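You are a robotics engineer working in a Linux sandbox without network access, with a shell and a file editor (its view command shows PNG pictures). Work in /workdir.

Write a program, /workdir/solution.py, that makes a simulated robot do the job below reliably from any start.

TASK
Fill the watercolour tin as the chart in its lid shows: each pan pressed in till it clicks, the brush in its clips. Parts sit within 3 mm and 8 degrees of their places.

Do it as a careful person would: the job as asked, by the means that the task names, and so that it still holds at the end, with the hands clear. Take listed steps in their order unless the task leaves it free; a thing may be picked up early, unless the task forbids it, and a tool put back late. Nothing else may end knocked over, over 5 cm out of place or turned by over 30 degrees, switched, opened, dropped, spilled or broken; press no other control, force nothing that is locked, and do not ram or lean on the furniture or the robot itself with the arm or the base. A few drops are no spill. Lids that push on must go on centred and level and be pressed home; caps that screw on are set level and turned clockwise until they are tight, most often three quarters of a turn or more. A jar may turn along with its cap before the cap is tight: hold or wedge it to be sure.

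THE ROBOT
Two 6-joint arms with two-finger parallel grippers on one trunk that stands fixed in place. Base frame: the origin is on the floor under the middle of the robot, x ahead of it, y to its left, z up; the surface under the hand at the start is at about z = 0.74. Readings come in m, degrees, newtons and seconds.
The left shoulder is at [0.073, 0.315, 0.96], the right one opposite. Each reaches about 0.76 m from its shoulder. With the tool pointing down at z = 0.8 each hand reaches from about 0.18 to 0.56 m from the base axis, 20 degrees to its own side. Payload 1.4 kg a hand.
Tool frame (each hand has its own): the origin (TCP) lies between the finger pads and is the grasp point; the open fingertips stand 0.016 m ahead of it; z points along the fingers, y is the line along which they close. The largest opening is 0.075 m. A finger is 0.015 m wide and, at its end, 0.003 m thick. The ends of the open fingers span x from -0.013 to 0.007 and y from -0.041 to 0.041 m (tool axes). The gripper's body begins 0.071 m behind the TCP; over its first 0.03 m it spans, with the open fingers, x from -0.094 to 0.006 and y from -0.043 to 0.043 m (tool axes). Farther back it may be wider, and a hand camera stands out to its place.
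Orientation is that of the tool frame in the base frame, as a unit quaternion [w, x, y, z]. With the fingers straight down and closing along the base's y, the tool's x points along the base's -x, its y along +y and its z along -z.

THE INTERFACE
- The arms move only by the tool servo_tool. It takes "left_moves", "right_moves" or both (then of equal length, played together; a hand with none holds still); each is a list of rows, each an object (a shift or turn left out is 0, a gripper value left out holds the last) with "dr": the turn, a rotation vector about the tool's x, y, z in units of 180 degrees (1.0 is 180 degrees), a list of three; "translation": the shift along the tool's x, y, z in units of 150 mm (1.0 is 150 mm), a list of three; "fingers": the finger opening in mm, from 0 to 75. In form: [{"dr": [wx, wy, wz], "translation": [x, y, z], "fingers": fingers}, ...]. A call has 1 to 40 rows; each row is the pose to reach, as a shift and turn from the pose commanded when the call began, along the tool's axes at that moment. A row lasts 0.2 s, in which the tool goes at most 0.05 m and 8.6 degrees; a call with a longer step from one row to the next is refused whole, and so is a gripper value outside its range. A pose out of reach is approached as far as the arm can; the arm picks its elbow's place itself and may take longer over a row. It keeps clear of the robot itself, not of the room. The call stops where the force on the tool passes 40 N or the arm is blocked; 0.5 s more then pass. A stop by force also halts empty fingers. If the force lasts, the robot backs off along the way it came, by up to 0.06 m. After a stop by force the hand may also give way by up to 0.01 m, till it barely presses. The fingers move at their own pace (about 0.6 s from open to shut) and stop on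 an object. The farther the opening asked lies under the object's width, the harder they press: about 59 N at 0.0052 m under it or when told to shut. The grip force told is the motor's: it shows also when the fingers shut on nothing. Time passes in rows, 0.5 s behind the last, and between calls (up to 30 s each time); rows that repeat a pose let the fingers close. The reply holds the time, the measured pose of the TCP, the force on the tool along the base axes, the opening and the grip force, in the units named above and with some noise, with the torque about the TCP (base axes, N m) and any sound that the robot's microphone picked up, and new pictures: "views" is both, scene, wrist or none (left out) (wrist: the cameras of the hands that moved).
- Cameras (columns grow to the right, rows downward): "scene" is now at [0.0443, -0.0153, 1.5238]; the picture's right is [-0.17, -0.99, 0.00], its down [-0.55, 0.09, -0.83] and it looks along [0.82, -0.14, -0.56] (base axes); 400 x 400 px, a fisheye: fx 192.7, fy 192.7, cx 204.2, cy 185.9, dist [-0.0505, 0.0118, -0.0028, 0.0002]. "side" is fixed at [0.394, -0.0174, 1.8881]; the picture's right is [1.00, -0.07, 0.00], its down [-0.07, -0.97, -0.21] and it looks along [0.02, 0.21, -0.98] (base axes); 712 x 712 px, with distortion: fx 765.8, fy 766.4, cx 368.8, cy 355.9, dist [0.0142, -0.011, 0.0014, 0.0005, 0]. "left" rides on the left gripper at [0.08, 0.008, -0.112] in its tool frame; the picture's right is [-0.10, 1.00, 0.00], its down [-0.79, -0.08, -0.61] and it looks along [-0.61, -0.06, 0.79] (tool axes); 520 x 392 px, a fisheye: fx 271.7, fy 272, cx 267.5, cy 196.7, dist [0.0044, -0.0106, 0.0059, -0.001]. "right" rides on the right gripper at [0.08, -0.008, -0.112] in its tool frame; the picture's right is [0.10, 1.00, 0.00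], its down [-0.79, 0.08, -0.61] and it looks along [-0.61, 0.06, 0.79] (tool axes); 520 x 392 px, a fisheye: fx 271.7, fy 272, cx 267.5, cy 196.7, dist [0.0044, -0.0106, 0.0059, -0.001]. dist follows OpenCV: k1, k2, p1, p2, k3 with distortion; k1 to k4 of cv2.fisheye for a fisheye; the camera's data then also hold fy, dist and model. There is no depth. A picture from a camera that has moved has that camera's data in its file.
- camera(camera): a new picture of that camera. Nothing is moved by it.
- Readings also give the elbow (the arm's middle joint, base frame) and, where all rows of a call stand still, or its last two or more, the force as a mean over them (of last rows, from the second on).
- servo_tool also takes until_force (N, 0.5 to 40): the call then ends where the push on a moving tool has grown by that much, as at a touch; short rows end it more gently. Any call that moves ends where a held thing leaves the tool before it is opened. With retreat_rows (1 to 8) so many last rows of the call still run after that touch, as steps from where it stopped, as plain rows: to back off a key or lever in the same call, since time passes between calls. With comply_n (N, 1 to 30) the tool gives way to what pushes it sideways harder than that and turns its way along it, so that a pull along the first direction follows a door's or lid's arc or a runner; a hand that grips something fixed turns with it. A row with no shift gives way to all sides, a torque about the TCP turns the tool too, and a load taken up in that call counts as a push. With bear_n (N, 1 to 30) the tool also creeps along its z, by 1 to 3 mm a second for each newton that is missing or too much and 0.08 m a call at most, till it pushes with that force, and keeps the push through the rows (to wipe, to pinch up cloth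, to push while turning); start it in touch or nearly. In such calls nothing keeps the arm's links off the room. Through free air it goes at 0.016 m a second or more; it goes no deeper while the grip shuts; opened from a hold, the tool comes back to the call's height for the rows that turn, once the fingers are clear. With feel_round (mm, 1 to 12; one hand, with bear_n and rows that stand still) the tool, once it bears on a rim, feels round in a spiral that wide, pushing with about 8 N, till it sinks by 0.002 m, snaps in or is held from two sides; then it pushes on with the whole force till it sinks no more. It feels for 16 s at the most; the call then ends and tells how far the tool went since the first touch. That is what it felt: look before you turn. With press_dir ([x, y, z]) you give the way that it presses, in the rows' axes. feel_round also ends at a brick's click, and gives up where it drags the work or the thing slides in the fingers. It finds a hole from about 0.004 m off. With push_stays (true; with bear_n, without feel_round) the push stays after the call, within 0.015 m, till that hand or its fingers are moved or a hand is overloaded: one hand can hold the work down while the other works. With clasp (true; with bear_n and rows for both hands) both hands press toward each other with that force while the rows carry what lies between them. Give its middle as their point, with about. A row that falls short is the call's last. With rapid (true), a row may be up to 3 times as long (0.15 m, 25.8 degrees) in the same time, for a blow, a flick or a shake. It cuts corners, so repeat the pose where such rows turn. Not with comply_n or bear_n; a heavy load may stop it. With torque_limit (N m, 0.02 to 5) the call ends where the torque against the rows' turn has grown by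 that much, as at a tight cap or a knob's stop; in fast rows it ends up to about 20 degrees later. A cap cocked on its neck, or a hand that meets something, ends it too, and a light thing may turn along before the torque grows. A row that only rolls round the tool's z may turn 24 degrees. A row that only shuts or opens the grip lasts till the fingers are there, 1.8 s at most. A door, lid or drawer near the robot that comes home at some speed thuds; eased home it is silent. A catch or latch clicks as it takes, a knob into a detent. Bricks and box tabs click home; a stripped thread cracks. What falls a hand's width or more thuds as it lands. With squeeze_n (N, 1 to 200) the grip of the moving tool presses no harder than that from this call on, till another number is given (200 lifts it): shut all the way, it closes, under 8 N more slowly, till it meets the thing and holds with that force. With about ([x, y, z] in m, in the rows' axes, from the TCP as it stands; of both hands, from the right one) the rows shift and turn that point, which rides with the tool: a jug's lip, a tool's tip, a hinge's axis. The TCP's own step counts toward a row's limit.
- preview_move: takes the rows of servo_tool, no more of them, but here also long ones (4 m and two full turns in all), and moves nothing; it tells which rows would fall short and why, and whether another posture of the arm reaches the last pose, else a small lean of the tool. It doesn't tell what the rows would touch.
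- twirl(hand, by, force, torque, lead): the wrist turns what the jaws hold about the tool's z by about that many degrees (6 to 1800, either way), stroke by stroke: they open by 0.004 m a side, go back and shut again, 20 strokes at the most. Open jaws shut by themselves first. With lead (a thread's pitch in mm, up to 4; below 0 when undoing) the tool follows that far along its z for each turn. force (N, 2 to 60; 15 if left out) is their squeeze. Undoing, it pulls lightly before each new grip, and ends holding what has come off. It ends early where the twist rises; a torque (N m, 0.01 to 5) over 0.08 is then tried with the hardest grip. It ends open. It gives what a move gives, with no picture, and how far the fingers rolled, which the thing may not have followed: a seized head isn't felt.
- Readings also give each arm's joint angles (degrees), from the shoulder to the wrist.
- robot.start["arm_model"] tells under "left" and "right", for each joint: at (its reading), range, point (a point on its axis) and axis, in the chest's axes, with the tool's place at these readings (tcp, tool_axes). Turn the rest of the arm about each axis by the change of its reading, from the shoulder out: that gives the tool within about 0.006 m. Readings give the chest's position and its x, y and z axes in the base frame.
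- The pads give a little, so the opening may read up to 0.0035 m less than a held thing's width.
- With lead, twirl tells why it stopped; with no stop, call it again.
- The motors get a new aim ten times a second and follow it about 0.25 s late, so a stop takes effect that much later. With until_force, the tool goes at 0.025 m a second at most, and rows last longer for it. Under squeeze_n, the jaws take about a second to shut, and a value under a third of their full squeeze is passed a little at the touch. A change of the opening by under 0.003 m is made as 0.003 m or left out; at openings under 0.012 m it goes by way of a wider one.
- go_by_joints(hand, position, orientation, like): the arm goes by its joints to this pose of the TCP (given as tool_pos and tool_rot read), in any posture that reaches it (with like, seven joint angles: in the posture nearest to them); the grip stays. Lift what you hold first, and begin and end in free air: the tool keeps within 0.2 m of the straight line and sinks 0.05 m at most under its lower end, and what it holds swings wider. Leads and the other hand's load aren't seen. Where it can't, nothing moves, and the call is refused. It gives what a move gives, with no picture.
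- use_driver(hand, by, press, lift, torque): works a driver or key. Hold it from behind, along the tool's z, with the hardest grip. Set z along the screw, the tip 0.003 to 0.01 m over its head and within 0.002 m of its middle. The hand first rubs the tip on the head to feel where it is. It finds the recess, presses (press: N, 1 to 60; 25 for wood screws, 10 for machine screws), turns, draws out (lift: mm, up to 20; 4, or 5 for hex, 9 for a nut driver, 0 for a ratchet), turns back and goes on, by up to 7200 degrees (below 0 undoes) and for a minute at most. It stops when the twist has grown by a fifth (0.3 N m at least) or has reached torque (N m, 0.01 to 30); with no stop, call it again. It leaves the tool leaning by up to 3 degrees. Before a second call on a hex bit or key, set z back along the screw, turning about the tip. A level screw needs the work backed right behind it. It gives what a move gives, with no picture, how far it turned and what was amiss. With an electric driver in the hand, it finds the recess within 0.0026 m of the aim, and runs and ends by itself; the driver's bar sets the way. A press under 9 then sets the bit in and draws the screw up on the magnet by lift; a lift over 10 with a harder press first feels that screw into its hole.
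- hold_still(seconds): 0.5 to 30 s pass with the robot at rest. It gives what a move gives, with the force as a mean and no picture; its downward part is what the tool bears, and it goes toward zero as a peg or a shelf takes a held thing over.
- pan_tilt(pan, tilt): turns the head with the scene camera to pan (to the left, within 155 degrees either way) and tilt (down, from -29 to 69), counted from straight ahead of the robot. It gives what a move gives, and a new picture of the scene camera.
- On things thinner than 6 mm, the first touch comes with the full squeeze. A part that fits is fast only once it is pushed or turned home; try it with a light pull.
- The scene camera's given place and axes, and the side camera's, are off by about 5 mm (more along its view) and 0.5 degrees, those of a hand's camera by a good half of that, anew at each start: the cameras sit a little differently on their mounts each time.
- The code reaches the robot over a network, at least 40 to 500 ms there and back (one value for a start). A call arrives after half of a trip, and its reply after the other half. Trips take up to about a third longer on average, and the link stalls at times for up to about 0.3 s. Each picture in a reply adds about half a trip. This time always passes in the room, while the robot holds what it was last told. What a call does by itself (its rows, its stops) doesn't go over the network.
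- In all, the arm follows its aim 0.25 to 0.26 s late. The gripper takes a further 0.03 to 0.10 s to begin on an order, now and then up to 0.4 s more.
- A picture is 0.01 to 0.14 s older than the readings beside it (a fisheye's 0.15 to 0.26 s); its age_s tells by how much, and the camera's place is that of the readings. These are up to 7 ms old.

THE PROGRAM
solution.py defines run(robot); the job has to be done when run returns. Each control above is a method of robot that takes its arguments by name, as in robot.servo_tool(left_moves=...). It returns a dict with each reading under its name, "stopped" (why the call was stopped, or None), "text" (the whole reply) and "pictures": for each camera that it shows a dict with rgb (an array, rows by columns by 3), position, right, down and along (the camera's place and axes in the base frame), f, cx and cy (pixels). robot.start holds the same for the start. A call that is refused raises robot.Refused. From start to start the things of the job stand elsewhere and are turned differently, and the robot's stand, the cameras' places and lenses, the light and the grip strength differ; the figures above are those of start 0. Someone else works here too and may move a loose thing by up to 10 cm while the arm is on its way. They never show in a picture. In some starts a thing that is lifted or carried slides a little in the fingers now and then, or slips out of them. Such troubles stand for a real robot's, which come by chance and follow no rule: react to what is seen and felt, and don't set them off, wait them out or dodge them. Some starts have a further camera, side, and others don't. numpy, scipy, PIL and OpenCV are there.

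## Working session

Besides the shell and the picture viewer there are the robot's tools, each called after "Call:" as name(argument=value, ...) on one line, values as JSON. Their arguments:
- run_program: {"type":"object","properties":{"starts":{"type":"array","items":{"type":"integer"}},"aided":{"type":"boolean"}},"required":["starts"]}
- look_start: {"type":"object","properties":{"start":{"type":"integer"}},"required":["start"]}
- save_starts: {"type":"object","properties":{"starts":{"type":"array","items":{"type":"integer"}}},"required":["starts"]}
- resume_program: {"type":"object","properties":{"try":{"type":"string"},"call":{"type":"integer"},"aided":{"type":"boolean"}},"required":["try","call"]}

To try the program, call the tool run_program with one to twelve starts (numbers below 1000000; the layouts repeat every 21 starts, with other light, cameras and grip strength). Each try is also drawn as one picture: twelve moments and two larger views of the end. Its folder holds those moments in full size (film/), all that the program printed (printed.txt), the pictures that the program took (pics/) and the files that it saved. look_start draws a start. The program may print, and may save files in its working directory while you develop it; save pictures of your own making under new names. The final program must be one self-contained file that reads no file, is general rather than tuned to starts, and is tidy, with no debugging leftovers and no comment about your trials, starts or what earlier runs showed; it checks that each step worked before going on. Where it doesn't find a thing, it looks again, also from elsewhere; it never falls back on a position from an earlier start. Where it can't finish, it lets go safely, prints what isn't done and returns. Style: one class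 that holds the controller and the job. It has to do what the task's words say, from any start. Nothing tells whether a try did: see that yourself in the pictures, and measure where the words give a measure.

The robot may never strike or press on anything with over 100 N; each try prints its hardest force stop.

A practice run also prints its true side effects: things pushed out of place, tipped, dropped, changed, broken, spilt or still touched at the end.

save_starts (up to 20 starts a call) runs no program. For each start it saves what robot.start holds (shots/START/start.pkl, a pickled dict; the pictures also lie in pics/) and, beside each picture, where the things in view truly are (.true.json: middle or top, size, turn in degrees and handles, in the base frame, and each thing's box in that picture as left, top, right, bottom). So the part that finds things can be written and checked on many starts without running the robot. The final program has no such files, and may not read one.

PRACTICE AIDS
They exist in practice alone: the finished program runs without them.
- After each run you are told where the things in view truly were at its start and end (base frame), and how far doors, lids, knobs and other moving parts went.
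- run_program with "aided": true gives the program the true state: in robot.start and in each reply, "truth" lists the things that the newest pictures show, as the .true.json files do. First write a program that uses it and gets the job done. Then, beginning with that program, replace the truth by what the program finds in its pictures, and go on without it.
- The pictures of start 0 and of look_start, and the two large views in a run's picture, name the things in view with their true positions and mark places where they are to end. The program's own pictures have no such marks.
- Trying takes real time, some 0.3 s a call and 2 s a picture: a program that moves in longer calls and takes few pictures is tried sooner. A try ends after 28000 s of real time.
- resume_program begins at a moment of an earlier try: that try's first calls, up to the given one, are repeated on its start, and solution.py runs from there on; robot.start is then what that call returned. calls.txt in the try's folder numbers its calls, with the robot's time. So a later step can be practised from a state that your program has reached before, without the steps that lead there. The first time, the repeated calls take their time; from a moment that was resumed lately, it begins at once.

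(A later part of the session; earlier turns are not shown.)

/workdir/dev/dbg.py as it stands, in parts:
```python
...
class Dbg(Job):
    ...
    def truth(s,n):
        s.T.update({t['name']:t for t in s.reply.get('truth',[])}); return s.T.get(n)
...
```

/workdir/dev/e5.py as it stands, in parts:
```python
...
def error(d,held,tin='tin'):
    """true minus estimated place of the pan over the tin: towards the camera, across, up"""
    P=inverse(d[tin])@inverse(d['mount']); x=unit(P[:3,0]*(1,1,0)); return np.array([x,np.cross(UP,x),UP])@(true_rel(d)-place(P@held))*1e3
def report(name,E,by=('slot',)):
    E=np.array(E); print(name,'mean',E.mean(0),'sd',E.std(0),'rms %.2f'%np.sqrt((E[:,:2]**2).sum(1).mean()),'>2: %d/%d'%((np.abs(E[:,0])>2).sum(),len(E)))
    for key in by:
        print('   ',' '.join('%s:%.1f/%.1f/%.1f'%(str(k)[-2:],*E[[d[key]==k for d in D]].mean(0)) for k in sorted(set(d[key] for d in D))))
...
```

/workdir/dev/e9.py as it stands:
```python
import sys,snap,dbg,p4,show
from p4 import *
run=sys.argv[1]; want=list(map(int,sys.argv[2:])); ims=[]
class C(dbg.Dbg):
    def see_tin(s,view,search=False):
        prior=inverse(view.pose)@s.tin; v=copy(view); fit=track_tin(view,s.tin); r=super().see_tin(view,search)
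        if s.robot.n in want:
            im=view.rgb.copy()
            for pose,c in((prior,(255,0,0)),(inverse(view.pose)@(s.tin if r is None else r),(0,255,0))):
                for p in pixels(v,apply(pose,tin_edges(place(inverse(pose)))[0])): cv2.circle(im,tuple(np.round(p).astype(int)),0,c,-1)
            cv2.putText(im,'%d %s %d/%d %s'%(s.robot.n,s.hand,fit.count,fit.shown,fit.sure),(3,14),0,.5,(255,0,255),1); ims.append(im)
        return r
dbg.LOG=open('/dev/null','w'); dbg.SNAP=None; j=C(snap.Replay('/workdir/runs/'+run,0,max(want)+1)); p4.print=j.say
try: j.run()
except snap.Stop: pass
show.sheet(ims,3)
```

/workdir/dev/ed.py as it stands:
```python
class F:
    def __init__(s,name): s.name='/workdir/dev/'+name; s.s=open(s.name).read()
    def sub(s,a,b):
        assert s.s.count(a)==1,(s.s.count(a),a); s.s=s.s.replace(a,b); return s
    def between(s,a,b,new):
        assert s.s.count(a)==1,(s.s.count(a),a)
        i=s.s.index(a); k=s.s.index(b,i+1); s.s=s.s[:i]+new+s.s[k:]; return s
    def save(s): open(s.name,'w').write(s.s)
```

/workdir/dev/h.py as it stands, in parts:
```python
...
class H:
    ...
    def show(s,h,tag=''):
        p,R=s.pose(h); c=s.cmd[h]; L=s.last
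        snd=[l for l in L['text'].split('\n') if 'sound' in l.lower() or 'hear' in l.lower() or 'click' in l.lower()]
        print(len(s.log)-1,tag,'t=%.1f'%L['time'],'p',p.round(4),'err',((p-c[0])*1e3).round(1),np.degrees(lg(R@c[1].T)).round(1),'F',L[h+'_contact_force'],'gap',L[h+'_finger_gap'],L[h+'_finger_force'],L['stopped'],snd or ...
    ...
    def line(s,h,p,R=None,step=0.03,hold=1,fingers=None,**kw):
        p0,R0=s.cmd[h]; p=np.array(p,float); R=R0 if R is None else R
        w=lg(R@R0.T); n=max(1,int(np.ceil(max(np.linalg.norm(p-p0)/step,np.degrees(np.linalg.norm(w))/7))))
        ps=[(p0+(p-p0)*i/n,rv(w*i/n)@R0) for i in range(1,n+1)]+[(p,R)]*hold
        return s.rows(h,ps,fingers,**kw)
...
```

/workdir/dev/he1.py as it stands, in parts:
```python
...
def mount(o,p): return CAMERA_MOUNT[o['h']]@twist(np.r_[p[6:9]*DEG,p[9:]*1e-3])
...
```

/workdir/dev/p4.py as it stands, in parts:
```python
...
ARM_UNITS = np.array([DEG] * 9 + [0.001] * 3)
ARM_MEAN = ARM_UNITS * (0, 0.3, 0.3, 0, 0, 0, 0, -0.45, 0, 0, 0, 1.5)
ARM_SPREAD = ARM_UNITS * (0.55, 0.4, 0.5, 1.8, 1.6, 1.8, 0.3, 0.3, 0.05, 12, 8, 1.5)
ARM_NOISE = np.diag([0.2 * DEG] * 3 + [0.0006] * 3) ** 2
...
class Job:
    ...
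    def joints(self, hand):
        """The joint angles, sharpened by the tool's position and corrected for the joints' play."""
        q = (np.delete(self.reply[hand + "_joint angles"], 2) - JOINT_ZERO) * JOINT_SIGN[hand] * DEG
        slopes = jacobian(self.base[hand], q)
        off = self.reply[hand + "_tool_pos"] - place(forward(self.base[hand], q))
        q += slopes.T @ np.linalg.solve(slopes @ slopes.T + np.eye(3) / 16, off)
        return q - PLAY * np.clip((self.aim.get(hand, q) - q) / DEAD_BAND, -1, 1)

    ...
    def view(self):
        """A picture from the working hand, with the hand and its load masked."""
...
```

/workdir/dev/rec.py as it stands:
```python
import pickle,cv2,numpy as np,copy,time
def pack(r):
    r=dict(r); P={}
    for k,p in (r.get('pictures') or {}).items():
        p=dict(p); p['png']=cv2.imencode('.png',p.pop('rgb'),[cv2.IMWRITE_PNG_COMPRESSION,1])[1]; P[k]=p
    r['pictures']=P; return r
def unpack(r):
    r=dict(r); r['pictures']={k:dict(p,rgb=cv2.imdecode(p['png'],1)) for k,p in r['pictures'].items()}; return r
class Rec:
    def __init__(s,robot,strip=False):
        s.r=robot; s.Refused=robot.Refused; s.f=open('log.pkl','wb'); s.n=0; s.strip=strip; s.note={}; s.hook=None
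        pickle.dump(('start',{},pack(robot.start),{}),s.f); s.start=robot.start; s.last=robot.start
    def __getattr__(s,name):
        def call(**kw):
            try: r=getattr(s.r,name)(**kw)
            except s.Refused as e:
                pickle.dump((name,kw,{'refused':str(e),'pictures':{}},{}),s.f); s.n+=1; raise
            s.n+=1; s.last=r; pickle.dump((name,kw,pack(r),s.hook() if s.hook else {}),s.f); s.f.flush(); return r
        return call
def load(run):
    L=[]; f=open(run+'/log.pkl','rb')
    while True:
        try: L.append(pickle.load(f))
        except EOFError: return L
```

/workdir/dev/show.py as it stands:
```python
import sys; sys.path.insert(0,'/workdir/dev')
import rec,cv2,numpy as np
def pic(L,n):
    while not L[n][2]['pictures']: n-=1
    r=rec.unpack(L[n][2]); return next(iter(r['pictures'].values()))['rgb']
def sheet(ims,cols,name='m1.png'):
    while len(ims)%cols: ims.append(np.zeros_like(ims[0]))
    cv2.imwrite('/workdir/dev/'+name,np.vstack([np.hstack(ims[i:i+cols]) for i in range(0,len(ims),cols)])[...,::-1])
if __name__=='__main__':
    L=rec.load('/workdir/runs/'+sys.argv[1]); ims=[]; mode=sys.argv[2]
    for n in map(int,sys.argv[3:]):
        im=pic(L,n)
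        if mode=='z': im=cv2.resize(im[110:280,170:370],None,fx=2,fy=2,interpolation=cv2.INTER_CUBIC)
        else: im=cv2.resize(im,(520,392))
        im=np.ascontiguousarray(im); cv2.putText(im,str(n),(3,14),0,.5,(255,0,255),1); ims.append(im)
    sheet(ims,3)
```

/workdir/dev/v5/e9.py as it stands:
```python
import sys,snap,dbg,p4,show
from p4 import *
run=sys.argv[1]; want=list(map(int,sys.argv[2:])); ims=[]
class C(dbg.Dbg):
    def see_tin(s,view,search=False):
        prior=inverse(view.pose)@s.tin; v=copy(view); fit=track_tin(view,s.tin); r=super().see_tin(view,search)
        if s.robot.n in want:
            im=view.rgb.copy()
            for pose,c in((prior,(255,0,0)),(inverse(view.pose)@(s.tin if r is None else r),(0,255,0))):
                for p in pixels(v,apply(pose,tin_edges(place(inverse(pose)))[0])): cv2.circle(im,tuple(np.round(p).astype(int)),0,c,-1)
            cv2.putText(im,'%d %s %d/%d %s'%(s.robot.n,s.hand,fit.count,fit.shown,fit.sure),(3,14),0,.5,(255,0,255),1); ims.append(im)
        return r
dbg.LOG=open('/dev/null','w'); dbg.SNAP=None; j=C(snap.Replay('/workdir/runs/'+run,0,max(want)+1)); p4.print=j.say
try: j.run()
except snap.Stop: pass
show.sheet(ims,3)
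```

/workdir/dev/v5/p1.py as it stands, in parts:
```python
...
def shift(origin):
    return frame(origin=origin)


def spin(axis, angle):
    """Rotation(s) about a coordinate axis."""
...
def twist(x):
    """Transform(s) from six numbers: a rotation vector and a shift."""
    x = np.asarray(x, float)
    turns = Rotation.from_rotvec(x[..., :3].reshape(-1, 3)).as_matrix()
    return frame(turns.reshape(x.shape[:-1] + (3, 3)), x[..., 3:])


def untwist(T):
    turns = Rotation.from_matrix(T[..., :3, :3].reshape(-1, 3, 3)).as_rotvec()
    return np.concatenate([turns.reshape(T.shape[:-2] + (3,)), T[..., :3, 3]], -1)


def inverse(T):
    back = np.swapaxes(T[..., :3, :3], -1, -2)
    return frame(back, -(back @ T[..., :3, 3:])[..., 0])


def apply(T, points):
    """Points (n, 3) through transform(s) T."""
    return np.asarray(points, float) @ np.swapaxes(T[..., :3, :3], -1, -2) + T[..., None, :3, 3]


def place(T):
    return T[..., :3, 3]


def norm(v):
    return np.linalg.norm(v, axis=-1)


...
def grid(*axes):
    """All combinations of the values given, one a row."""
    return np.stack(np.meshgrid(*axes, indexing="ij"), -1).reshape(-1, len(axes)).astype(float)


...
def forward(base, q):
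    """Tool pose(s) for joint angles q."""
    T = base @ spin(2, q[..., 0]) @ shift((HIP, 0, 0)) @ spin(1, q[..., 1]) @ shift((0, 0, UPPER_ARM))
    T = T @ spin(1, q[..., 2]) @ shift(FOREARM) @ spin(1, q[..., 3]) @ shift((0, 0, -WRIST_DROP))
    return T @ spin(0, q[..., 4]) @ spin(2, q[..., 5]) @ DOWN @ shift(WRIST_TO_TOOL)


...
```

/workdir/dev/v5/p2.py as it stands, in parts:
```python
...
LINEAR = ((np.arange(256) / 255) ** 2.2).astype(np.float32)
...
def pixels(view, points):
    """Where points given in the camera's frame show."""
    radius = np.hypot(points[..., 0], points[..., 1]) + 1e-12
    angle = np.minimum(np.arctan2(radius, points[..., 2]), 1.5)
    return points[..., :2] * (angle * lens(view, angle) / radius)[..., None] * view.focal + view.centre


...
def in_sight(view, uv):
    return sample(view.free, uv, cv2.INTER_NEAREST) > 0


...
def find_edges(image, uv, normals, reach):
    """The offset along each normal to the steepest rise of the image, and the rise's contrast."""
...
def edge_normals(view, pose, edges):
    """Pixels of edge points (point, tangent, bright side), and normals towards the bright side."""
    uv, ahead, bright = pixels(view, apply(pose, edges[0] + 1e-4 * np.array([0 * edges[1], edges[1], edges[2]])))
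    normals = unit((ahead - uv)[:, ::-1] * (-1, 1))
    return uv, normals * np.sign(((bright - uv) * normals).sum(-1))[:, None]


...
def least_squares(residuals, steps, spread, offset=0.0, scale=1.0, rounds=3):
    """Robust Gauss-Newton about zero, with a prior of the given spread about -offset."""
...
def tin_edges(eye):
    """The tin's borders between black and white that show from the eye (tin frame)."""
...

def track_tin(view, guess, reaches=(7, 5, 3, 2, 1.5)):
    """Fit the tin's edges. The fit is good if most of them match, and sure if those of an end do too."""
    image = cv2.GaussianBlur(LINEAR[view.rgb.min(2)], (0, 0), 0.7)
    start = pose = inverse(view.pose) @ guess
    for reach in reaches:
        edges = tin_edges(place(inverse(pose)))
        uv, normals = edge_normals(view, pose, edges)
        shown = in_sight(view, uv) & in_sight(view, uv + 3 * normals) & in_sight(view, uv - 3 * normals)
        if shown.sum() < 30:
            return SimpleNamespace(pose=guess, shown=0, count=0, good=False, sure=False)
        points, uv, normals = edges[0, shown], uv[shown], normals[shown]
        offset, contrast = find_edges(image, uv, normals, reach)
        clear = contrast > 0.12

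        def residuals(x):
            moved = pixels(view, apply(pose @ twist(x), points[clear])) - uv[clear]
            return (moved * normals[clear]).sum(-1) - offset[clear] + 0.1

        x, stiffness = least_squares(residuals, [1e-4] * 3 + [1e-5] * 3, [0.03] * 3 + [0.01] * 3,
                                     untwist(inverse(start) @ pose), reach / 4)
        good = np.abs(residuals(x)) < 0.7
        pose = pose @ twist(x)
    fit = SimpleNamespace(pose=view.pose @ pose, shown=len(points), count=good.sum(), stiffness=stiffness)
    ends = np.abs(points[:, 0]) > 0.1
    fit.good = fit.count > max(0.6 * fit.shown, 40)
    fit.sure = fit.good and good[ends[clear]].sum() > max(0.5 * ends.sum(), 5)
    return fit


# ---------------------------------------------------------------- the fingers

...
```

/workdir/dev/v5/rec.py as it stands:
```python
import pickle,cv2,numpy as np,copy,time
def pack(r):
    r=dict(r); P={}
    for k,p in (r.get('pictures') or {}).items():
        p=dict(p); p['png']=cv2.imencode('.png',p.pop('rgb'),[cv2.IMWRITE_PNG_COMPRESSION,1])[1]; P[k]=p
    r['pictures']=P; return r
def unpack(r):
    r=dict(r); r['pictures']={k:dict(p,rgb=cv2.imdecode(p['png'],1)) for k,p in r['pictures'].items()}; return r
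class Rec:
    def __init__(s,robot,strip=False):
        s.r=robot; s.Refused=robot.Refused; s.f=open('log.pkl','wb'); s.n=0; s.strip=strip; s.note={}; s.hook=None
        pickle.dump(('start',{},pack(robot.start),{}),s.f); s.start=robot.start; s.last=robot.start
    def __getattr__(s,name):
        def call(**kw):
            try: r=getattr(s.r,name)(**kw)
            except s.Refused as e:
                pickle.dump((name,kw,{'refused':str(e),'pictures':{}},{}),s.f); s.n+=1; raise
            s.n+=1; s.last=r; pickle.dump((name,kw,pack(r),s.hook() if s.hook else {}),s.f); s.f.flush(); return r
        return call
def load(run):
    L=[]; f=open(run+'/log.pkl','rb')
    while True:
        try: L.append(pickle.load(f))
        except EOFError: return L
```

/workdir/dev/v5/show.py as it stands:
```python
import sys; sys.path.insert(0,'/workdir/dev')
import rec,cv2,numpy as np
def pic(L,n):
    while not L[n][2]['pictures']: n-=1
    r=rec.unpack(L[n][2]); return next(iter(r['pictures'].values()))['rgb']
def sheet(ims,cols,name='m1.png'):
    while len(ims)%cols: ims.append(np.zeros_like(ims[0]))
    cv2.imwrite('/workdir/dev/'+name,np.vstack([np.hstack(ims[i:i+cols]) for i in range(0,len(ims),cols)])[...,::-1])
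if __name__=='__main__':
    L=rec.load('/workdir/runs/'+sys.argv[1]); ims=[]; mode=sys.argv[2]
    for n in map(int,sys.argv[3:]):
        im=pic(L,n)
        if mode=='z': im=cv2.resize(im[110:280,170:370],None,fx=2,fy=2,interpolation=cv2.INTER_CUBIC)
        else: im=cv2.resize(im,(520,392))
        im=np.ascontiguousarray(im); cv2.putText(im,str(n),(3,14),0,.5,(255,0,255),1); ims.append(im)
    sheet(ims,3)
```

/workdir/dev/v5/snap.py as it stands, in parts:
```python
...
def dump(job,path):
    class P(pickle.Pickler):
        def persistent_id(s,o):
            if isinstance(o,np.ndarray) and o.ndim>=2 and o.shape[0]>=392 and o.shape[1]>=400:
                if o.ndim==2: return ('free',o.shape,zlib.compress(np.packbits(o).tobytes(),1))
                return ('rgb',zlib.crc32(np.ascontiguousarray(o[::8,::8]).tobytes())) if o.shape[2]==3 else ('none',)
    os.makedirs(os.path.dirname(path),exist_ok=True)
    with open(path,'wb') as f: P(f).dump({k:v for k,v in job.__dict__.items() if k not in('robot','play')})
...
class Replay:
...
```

View /workdir/dev/m1.png

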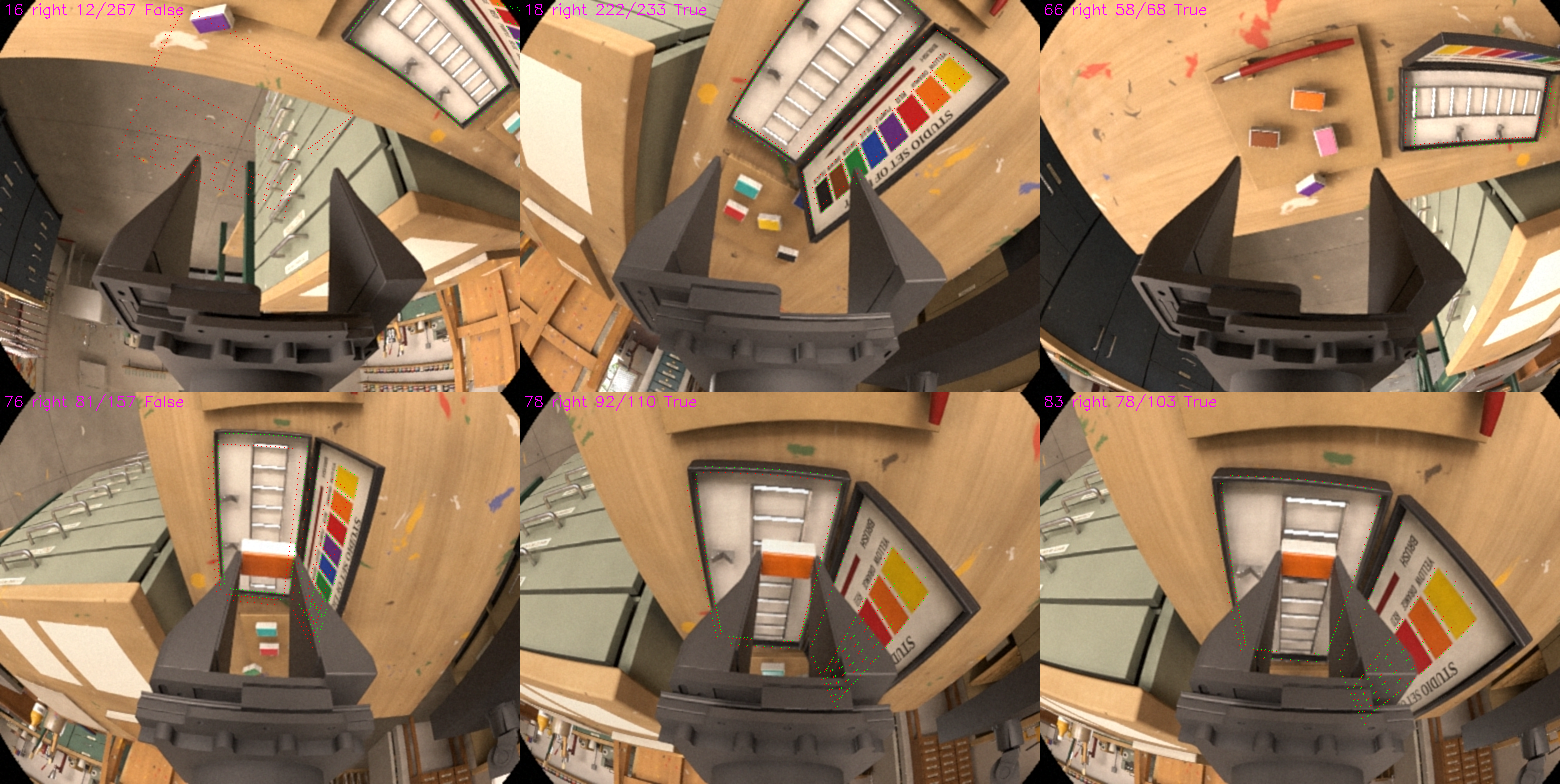

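```bash
cd /workdir/dev/v5; export OPENBLAS_NUM_THREADS=1; cat > e10.py <<'E'
import sys,snap,dbg,p4,pickle
from p4 import *
class C(dbg.Dbg):
    def find_mount(s):
        fm=p4.fit_mount
        def spy(v,n): m,sh=fm(v,n); out['mount'].append((s.hand,sh,untwist(inverse(n)@m))); return m,sh
        p4.fit_mount=spy; super().find_mount(); p4.fit_mount=fm
    def see_tin(s,view,search=False):
        v=copy(view); r=super().see_tin(view,search); w=s.truth('watercolour tin')
        if r is not None and w:
            fit=track_tin(view,r); out['views'].append(dict(n=s.robot.n,hand=s.hand,q=s.joints(s.hand),seen=inverse(view.pose)@fit.pose,st=fit.stiffness,sure=fit.sure,count=fit.count,shown=fit.shown,true=shift([*w['centre'][:2],TABLE])@spin(2,w['yaw']*DEG),mount=s.mount[s.hand],base=s.base[s.hand]))
        return r
for run in sys.argv[2:]:
    out=dict(mount=[],views=[]); dbg.LOG=open('/dev/null','w'); dbg.SNAP=None; j=C(snap.Replay('/workdir/runs/'+run,0,int(sys.argv[1]))); p4.print=j.say
    try: j.run()
    except snap.Stop: pass
    pickle.dump(out,open('/tmp/cal_%s.pkl'%run,'wb'))
E
(python e10.py 400 030_start25 030_start23 030_start31 & python e10.py 400 030_start26 030_start32 030_start34 030_start36; wait)
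cat > ../e11.py <<'E'
import sys,pickle,glob
from p4 import *
from scipy.optimize import least_squares as lsq
np.set_printoptions(suppress=True,precision=1,linewidth=200)
U=np.array([DEG]*3+[.001]*3)
for f in sorted(glob.glob('/tmp/cal_*.pkl')):
    o=pickle.load(open(f,'rb'))
    for hand in SHOULDER:
        V=[v for v in o['views'] if v['hand']==hand and v['sure']]; W=[np.linalg.cholesky(np.linalg.inv(np.linalg.inv(v['st'])+ARM_NOISE+np.diag([0,0,.3*DEG,.0003,.0003,0])**2)).T for v in V]
        Q,S,T=(np.array([v[k] for v in V]) for k in('q','seen','true')); W=np.array(W)
        def raw(x): a=x[:12]*ARM_UNITS; return untwist(inverse(forward(V[0]['base']@twist(a[6:]),Q+a[:6])@V[0]['mount']@twist(x[12:]*U)@S)@T)
        s=''
        for ms in (.001,1):
            r=lsq(lambda x:np.r_[(W@raw(x)[...,None]).ravel(),(x[:12]*ARM_UNITS-ARM_MEAN)/ARM_SPREAD/1.5,x[12:]/np.array([1,1,1,2,2,2])/ms],np.zeros(18),loss='soft_l1')
            s+=' chi %.1f'%(2*r.cost/len(V))
        print(f[-6:-4],hand[0],len(V),[('%.2f'%m[1],m[2]/U) for m in o['mount'] if m[0]==hand][-1],s,'arm',r.x[:6],'mount',r.x[12:])
E
cd ..; python e11.py | sed 's/array//g; s/  */ /g'
```

```text
23 l 29 ('0.81', ([-0.3, 0.1, 0.2, -0.2, -1. , -2.8])) chi 7.1 chi 6.1 arm [-0.9 1.8 -0.6 2.8 0.8 -3.4] mount [-0.2 -0.1 -0.1 0.6 2. -2.8]
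23 r 14 ('0.90', ([ 0.1, -0.2, -0.1, 2.4, 0.8, -0. ])) chi 7.5 chi 7.5 arm [ 0. 0.4 0.2 1.1 -1.7 -0.4] mount [ 0.1 -0. 0. 0. 1.1 -0.7]
25 l 9 ('0.83', ([-0.4, -0.1, -0.3, 1. , -1.3, 2.3])) chi 6.7 chi 6.0 arm [ 0.7 1.7 -0.8 0.1 -3.5 -1.7] mount [-0.1 -0.2 -0.2 0.4 1. -2. ]
25 r 43 ('0.87', ([-0. , 0.1, -0. , 0.2, 0.2, -2.1])) chi 10.1 chi 9.7 arm [-0.8 1. -0.2 1.6 3. 0.5] mount [ 0. -0. -0.2 0.1 2.4 -1.3]
26 l 46 ('0.89', ([-0.2, 0.1, 0. , -0.4, -1.4, 0.3])) chi 4.2 chi 3.6 arm [-0.1 1.6 -0.1 1.8 0.5 -1.9] mount [ 0.1 -0. -0.3 0.8 3.3 -2.9]
26 r 12 ('0.95', ([-0.1, 0. , 0.2, 1.8, -1. , -2.5])) chi 3.0 chi 2.4 arm [-0.8 0.4 0.5 -1.8 1.5 -1.4] mount [-0. -0. 0.2 -0.1 0.9 0.6]
31 l 27 ('0.78', ([-0.1, 0.3, -0.1, 0.4, -0.8, -5.5])) chi 5.7 chi 5.1 arm [ 0.8 2.2 -0.5 -0.1 -2.1 -1.9] mount [-0.1 -0. 0.2 0.1 1.4 -1.6]
31 r 23 ('0.88', ([ 0. , 0.3, -0.1, 2. , -2.4, -1.4])) chi 2.9 chi 2.6 arm [ 0.1 0.5 0.6 0.1 -0.2 -0.6] mount [-0. 0. 0.1 0. 2.1 -2.4]
32 l 33 ('0.81', ([-0.1, 0.4, 0.1, 2.2, 0.9, -3.6])) chi 5.5 chi 4.8 arm [ 0.7 2.1 -0.1 -1.5 -0.9 -1.3] mount [-0.2 -0. 0.4 -0.3 1.7 -2.3]
32 r 21 ('0.88', ([-0.3, -0. , 0.1, -1.9, 0. , -0.9])) chi 4.0 chi 3.6 arm [ 0.6 1.5 -0.3 -2.1 -0.9 -1.3] mount [-0.1 -0. -0.1 0.5 1.6 -1.5]
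34 l 18 ('0.86', ([ 0.1, -0.3, 0.1, 1.9, -0.7, 1.3])) chi 4.1 chi 3.2 arm [ 0.5 1.1 0.3 -0.4 -1.7 -0. ] mount [-0.2 -0.1 -0.2 0.1 1.5 -2.4]
34 r 34 ('0.94', ([-0. , 0.1, 0.1, -0.5, 0.3, 1. ])) chi 2.9 chi 2.7 arm [ 0.5 0.9 0.5 0.5 -0.8 0.5] mount [-0. 0.1 -0. -0.1 2.1 -2.5]
36 l 35 ('0.89', ([-0. , 0.2, -0.1, 1.6, -0.1, -2.5])) chi 6.1 chi 5.3 arm [ 0.3 1.6 -0.8 4.8 -1. 0.7] mount [-0. 0. -0.3 0.3 3.5 -3.1]
36 r 7 ('0.90', ([ 0.2, -0.1, 0.1, -1.4, -2.6, -4.1])) chi 3.6 chi 2.9 arm [ 0.2 1.2 -0.7 -1.9 0.1 -2. ] mount [ 0.1 -0. 0.1 0.3 2.4 -2.1]
```

```bash
cd /workdir/dev; export OPENBLAS_NUM_THREADS=1; python - <<'E'
s=open('e11.py').read().replace("sorted(glob.glob('/tmp/cal_*.pkl'))","['/tmp/cal_030_start25.pkl']").replace("for hand in SHOULDER","for hand in ['right']").replace("(.001,1)","(.001,)")
exec(s)
R=raw(r.x)
for v,e,w in list(zip(V,R,W))[:26]: print(v['n'],'%d/%d'%(v['count'],v['shown']),e/U,'chi %.0f'%((w@e)**2).sum(),'sd',np.sqrt(np.diag(np.linalg.inv(v['st'])))/U,np.round(v['q']/DEG))
E
```

```text
25 r 43 ('0.87', array([-0. ,  0.1, -0. ,  0.2,  0.2, -2.1]))  chi 10.1 arm [-0.7  0.8 -0.2  1.5  3.   0.6] mount [-0. -0. -0. -0.  0.  0.]
16 88/97 [ 3.   0.6 -0.4  3.1  0.3 -1.1] chi 55 sd [0.6 0.1 0.1 0.3 0.1 0.3] [ 13.  60. -54. -27.   1.  -0.]
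18 222/233 [ 0.2  0.2 -0.5 -1.1 -0.2 -0.8] chi 8 sd [0.1 0.1 0.  0.1 0.1 0.1] [ 40.  62. -60. -16.  -3.  71.]
20 55/66 [ 1.9 -0.3  0.  -0.8  0.4  0.1] chi 8 sd [1.  0.4 0.3 0.4 1.  0.9] [ 33.  28.   1. -59.  -3.  -1.]
22 187/202 [ 0.1  0.1 -0.5 -1.5  0.3  0.3] chi 8 sd [0.1 0.1 0.  0.1 0.1 0.2] [ 24.  54. -43. -18.  -2. -71.]
24 206/238 [-0.1 -0.  -0.5 -0.7 -1.   0.3] chi 6 sd [0.1 0.1 0.  0.2 0.1 0.2] [ 21.  54. -45. -20.  -2.  -1.]
52 175/188 [ 0.   0.  -0.4 -0.3 -0.3  0.4] chi 2 sd [0.1 0.1 0.  0.1 0.1 0.2] [ 25.  50. -37. -15.  -2. -96.]
54 61/73 [-0.2  0.1 -0.5 -1.8 -0.4 -0.2] chi 9 sd [0.9 0.4 0.3 0.1 0.5 0.8] [ 34.  54. -43. -21.  -2. -96.]
56 69/84 [ 0.5 -0.5 -0.1 -0.1 -1.9 -0.5] chi 7 sd [0.5 0.4 0.2 0.2 0.4 0.4] [ 26.  57. -50. -11.  -2. -47.]
58 61/74 [-0.1 -0.5 -0.  -2.2  0.5 -0.7] chi 15 sd [0.9 0.5 0.3 0.1 0.5 0.8] [ 34.  53. -42. -21.  -2. -96.]
60 57/58 [-0.2  0.2 -0.5 -1.   0.6  0.9] chi 3 sd [0.6 0.5 0.3 0.3 0.8 1.1] [ 31.  55. -47. -16.  -3.  -1.]
62 64/75 [-0.3  0.6 -0.9 -1.4  0.4  1.1] chi 10 sd [0.6 0.5 0.4 0.3 0.6 0.5] [ 39.  59. -54. -21.  -2.  -1.]
64 224/241 [ 0.3  0.2 -0.4  0.1  1.1 -0.8] chi 8 sd [0.1 0.1 0.  0.1 0.1 0.2] [ 34.  58. -51. -11.  -2.  45.]
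76 172/182 [ 0.2  0.2 -0.5 -0.4  0.2  0.5] chi 4 sd [0.1 0.1 0.1 0.1 0.1 0.2] [ 33.  59. -57.  -9.  -2.  47.]
80 77/106 [-1.4 -0.1 -0.5  2.   0.6  0.2] chi 49 sd [0.1 0.1 0.1 0.1 0.1 0.1] [ 28.  58. -28. -40.   8.  53.]
83 79/103 [-1.3 -0.1 -0.3  1.6 -0.1  0.4] chi 42 sd [0.1 0.1 0.1 0.1 0.1 0.1] [ 28.  60. -31. -37.   9.  53.]
95 83/102 [-1.3  0.   0.5  1.3  1.  -0.8] chi 47 sd [0.1 0.1 0.1 0.1 0.1 0.1] [ 28.  57. -28. -38.   9.  53.]
97 91/109 [-1.4 -0.1  0.6  1.2  0.4  0.2] chi 45 sd [0.1 0.1 0.1 0.1 0.1 0.1] [ 28.  59. -31. -37.   9.  53.]
100 74/96 [-1.4  0.2  0.6  1.5  0.9 -0.5] chi 49 sd [0.1 0.1 0.1 0.1 0.1 0.1] [ 28.  60. -30. -38.   9.  54.]
114 205/218 [ 0.2 -0.   0.4 -0.1 -0.5  0.4] chi 3 sd [0.1 0.1 0.  0.1 0.1 0.2] [ 32.  55. -46. -16.  -3.  47.]
116 112/139 [-1.5 -0.3  0.5  2.2 -0.6  0.3] chi 60 sd [0.1 0.1 0.1 0.1 0.1 0.1] [ 30.  60. -37. -30.   6.  52.]
118 101/128 [-1.4 -0.6  0.6  2.9 -0.1  0.4] chi 72 sd [0.1 0.1 0.1 0.1 0.1 0.1] [ 30.  64. -41. -30.   6.  52.]
133 203/215 [ 0.2  0.1  0.4 -0.6 -0.6  0.3] chi 4 sd [0.1 0.1 0.  0.1 0.  0.2] [ 32.  55. -47. -15.  -3.  46.]
135 188/199 [ 0.3  0.1  0.4 -0.6 -0.  -0.1] chi 4 sd [0.1 0.1 0.  0.1 0.1 0.2] [ 32.  56. -49. -14.  -3.  46.]
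162 198/239 [-0.2 -0.1  0.4 -0.3 -0.2 -0.2] chi 3 sd [0.1 0.1 0.  0.3 0.1 0.2] [  9.  58. -51. -16.  -3.  17.]
173 63/65 [-0.5  0.2  0.1  0.6  0.6  1.2] chi 4 sd [1.  0.4 0.3 0.4 1.3 1.1] [ 52.  26.  -1. -27.  -2.  36.]
182 42/48 [ 0.7  1.8 -1.3 -9.4 -0.7  0.6] chi 146 sd [1.5 0.7 0.6 2.5 6.4 7.3] [ 44.  19.  11. -32.  -2.  36.]
```

```bash
cd /workdir/dev; export OPENBLAS_NUM_THREADS=1; cat > e12.py <<'E'
from e5 import *
import show
ims=[]
for run,n in [a.split(':') for a in sys.argv[1:]]:
    d=[d for d in D if d['run'][-2:]==run and d['n']==int(n)][0]
    v=SimpleNamespace(**{**vars(d['view']),'pose':np.eye(4),'free':np.unpackbits(d['free'])[:392*520].reshape(392,520)}); fit=track_tin(v,d['tin'])
    edges=tin_edges(place(inverse(fit.pose))); uv,nr=edge_normals(v,fit.pose,edges); ok=in_sight(v,uv)&in_sight(v,uv+3*nr)&in_sight(v,uv-3*nr)
    off,con=find_edges(cv2.GaussianBlur(LINEAR[v.rgb.min(2)],(0,0),.7),uv,nr,2.5)
    im=cv2.resize(v.rgb[40:290,140:500],None,fx=2,fy=2,interpolation=cv2.INTER_CUBIC)
    for p,o,c,k,q in zip(uv,off,con,ok,nr):
        if k: a=(p-(140,40)+.5)*2; cv2.circle(im,tuple(a.astype(int)),1,(0,0,255) if c<.12 else (0,200,0) if abs(o-.1)<.7 else (255,0,255),-1); cv2.line(im,tuple(a.astype(int)),tuple((a+q*o*6).astype(int)),(0,255,255),1)
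    ims.append(im)
show.sheet(ims,2)
E
python e12.py 25:83 23:494
```

```text
(no output)
```

View /workdir/dev/m1.png

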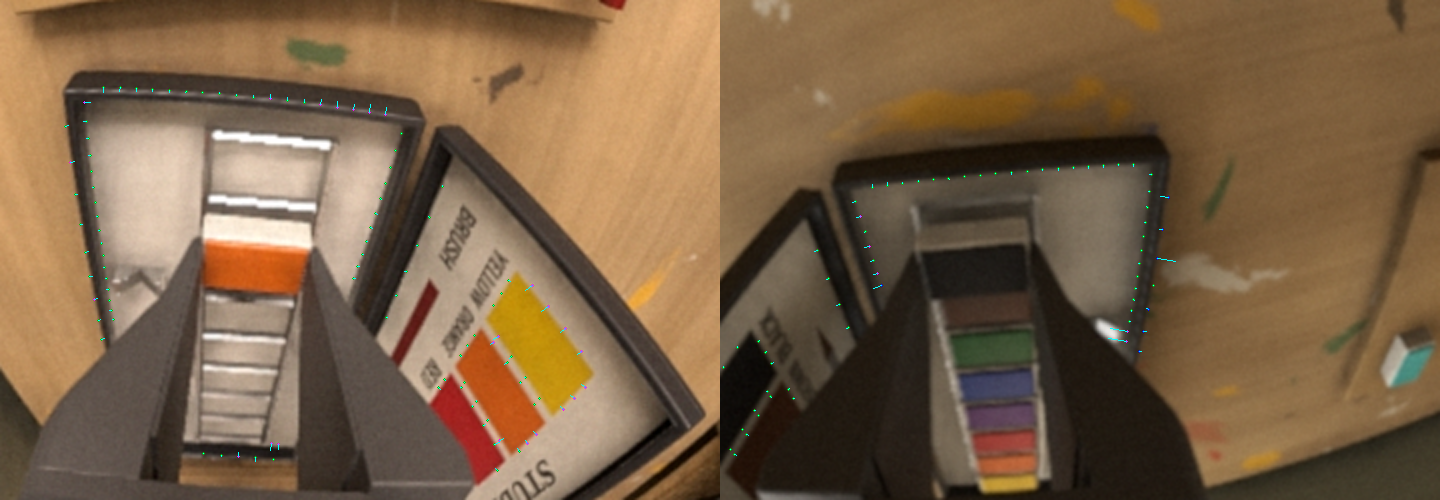

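```bash
cd /workdir/dev; export OPENBLAS_NUM_THREADS=1; python - <<'E'
from ed import F
f=F('p2.py')
f.between('def track_tin(view, guess','# ---------------------------------------------------------------- the fingers','''def fit_tin(view, image, guess):
    """Fit the tin's edges. The fit is good if most of them match, and sure if those of an end do too."""
    start = pose = inverse(view.pose) @ guess
    for reach in (7, 5, 3, 2, 1.5):
        edges = tin_edges(place(inverse(pose)))
        uv, normals = edge_normals(view, pose, edges)
        shown = in_sight(view, uv) & in_sight(view, uv + 3 * normals) & in_sight(view, uv - 3 * normals)
        if shown.sum() < 30:
            return SimpleNamespace(pose=guess, shown=0, count=0, score=0, good=False, sure=False)
        points, uv, normals = edges[0, shown], uv[shown], normals[shown]
        offset, contrast = find_edges(image, uv, normals, reach)
        clear = contrast > 0.12

        def residuals(x):
            moved = pixels(view, apply(pose @ twist(x), points[clear])) - uv[clear]
            return (moved * normals[clear]).sum(-1) - offset[clear] + 0.1

        x, stiffness = least_squares(residuals, [1e-4] * 3 + [1e-5] * 3, [0.03] * 3 + [0.01] * 3,
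                                     untwist(inverse(start) @ pose), reach / 4)
        misses = np.abs(residuals(x))
        pose = pose @ twist(x)
    good, ends = misses < 0.7, np.abs(points[:, 0]) > 0.1
    fit = SimpleNamespace(pose=view.pose @ pose, shown=len(points), count=good.sum(), stiffness=stiffness)
    fit.score = (np.sqrt(contrast[clear]) * np.exp(-(misses / 0.7) ** 2)).sum()
    fit.good = fit.count > max(0.6 * fit.shown, 40)
    fit.sure = fit.good and good[ends[clear]].sum() > max(0.5 * ends.sum(), 5)
    return fit


def track_tin(view, guess):
    """The best fit of the tin from a guess, and from around that if not all edges match at once."""
    image = cv2.GaussianBlur(LINEAR[view.rgb.min(2)], (0, 0), 0.7)
    fit = fit_tin(view, image, guess)
    if fit.count < 0.88 * fit.shown:
        others = [fit_tin(view, image, guess @ shift(step)) for step in grid((-0.004, 0, 0.004), (-0.003, 0, 0.003), [0])]
        fit = max(others, key=lambda other: other.score + 2 * (other.score == fit.score))
    return fit


''').save()
E
cat > e13.py <<'E'
from e5 import *
import p2,time
rows=[];t0=time.time()
for d in D:
    v=SimpleNamespace(**{**vars(d['view']),'pose':np.eye(4),'free':np.unpackbits(d['free'])[:392*520].reshape(392,520)})
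    a=fit_tin(v,cv2.GaussianBlur(LINEAR[v.rgb.min(2)],(0,0),.7),d['prior']); b=track_tin(v,d['prior']); h=fit(d,k=(.33,1))
    ea,eb=error({**d,'tin':a.pose},h),error({**d,'tin':b.pose},h); rows.append((ea,eb,b.good))
    if norm(ea-eb)>1 or not b.good: print(d['run'][-2:],d['n'],d['slot'],'%d/%d %.0f'%(a.count,a.shown,a.score),ea,'%d/%d %.0f'%(b.count,b.shown,b.score),eb,b.good)
print(time.time()-t0); report('one',[r[0] for r in rows],('slot','run')); report('multi',[r[1] for r in rows],('slot','run'))
E
python e13.py
```

```text
23 199 1 73/147 47 [-2.3 -1.  -2.2] 94/148 58 [-2.9 -0.5 -3.4] True
23 201 1 76/146 48 [-1.8 -0.3 -1. ] 99/146 60 [-2.2  0.3 -2.1] True
25 83 1 78/103 48 [ 1.7  0.8 -0.5] 96/96 62 [-1.1 -0.  -0.6] True
25 95 1 85/102 50 [ 2.3  1.2 -0.2] 96/100 61 [-0.7  0.1 -0.8] True
25 97 1 92/109 52 [ 2.   0.2 -0.7] 103/109 66 [-0.9 -0.8 -0.8] True
25 100 1 75/96 45 [ 2.3  0.9 -0. ] 95/96 59 [-0.5  0.2 -0.2] True
25 410 2 93/129 58 [ 2.2 -0.3 -1.4] 123/128 77 [-0.6 -1.1 -1.9] True
25 588 1 95/110 56 [ 1.4  1.5 -0.9] 108/109 68 [-1.7  0.2 -1.5] True
25 591 1 88/109 52 [ 0.6  0.4 -1.3] 104/108 67 [-2.2 -0.5 -1.5] True
25 595 1 83/106 50 [ 0.6  0.8 -1.2] 103/104 64 [-2.2 -0.1 -1.4] True
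76.18702363967896
one mean [0.1 0.1 0. ] sd [1.3 0.6 1.1] rms 1.43 >2: 34/252
    0:0.8/0.3/-0.0 1:0.0/0.1/-0.2 2:0.1/0.1/-0.2 3:-0.5/-0.2/-0.2 4:-0.7/-0.1/-0.4 5:-0.3/-0.1/-0.1 6:-0.6/-0.1/-0.4 7:0.9/0.4/0.9
    23:0.8/-0.0/0.7 25:0.5/0.4/-0.7 26:-0.2/0.1/0.0 31:-0.1/-0.2/0.2 32:-0.2/-0.0/0.0 34:-0.4/-0.1/-0.4 36:-0.7/0.5/-0.2
multi mean [-0.   0.1 -0. ] sd [1.3 0.6 1.1] rms 1.42 >2: 34/252
    0:0.8/0.3/-0.0 1:-0.6/-0.0/-0.4 2:0.0/0.0/-0.2 3:-0.5/-0.2/-0.2 4:-0.7/-0.1/-0.4 5:-0.3/-0.1/-0.1 6:-0.6/-0.1/-0.4 7:0.9/0.4/0.9
    23:0.7/0.0/0.6 25:-0.0/0.2/-0.8 26:-0.2/0.1/0.0 31:-0.1/-0.2/0.2 32:-0.2/-0.0/0.0 34:-0.4/-0.1/-0.4 36:-0.7/0.5/-0.2
```

```bash
cd /workdir/dev/v5; export OPENBLAS_NUM_THREADS=1; python - <<'E'
import re
s=open('e9.py').read()
s=s.replace("j=C(snap.Replay('/workdir/runs/'+run,0,max(want)+1)); p4.print=j.say\ntry: j.run()\nexcept snap.Stop: pass","snap.job(run,min(want)-1,max(want)+1,C,True)")
s=s.replace("((prior,(255,0,0)),(inverse(view.pose)@(s.tin if r is None else r),(0,255,0)))","((inverse(v.pose)@fit.pose,(0,255,255)),)")
s=s.replace("cv2.putText(im,","im=cv2.resize(im[:300,60:460],(720,540),interpolation=cv2.INTER_CUBIC); cv2.putText(im,").replace("show.sheet(ims,3)","show.sheet(ims[:2],2)")
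open('e9b.py','w').write(s)
E
python e9b.py 030_start36 502 531; cd ..; python - <<'E'
import rec
L=rec.load('/workdir/runs/030_start36'); last=None
for n,e in enumerate(L):
    for t in e[2].get('truth',[]):
        if 'lid' in t['name']:
            k={a:b for a,b in t.items() if a in('centre','angle','value','turned')}
            if last is None: print(t)
            if k!=last: print(n,e[3] and e[3].get('tag'),k); last=k
E
```

```text
{'name': 'watercolour tin lid', 'centre': [0.512, -0.03, 0.795], 'handles': [[0.512, -0.046, 0.837]], 'moves': 'turns', 'axis': [1.0, 0.03, 0.0], 'pivot': [0.511, -0.007, 0.753], 'now': 112.0, 'shut_open': [0.0, 112.0]}
0 {} {'centre': [0.512, -0.03, 0.795]}
75 deliver {'centre': [0.511, -0.031, 0.795]}
128 press {'centre': [0.512, -0.031, 0.795]}
159 deliver {'centre': [0.511, -0.032, 0.795]}
313 press {'centre': [0.51, -0.032, 0.795]}
402 deliver {'centre': [0.509, -0.031, 0.795]}
404 deliver {'centre': [0.506, -0.032, 0.798]}
405 deliver {'centre': [0.506, -0.031, 0.797]}
406 deliver {'centre': [0.507, -0.03, 0.795]}
407 deliver {'centre': [0.506, -0.03, 0.795]}
408 deliver {'centre': [0.505, -0.031, 0.799]}
410 recover {'centre': [0.507, -0.031, 0.795]}
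457 deliver {'centre': [0.507, -0.03, 0.795]}
```

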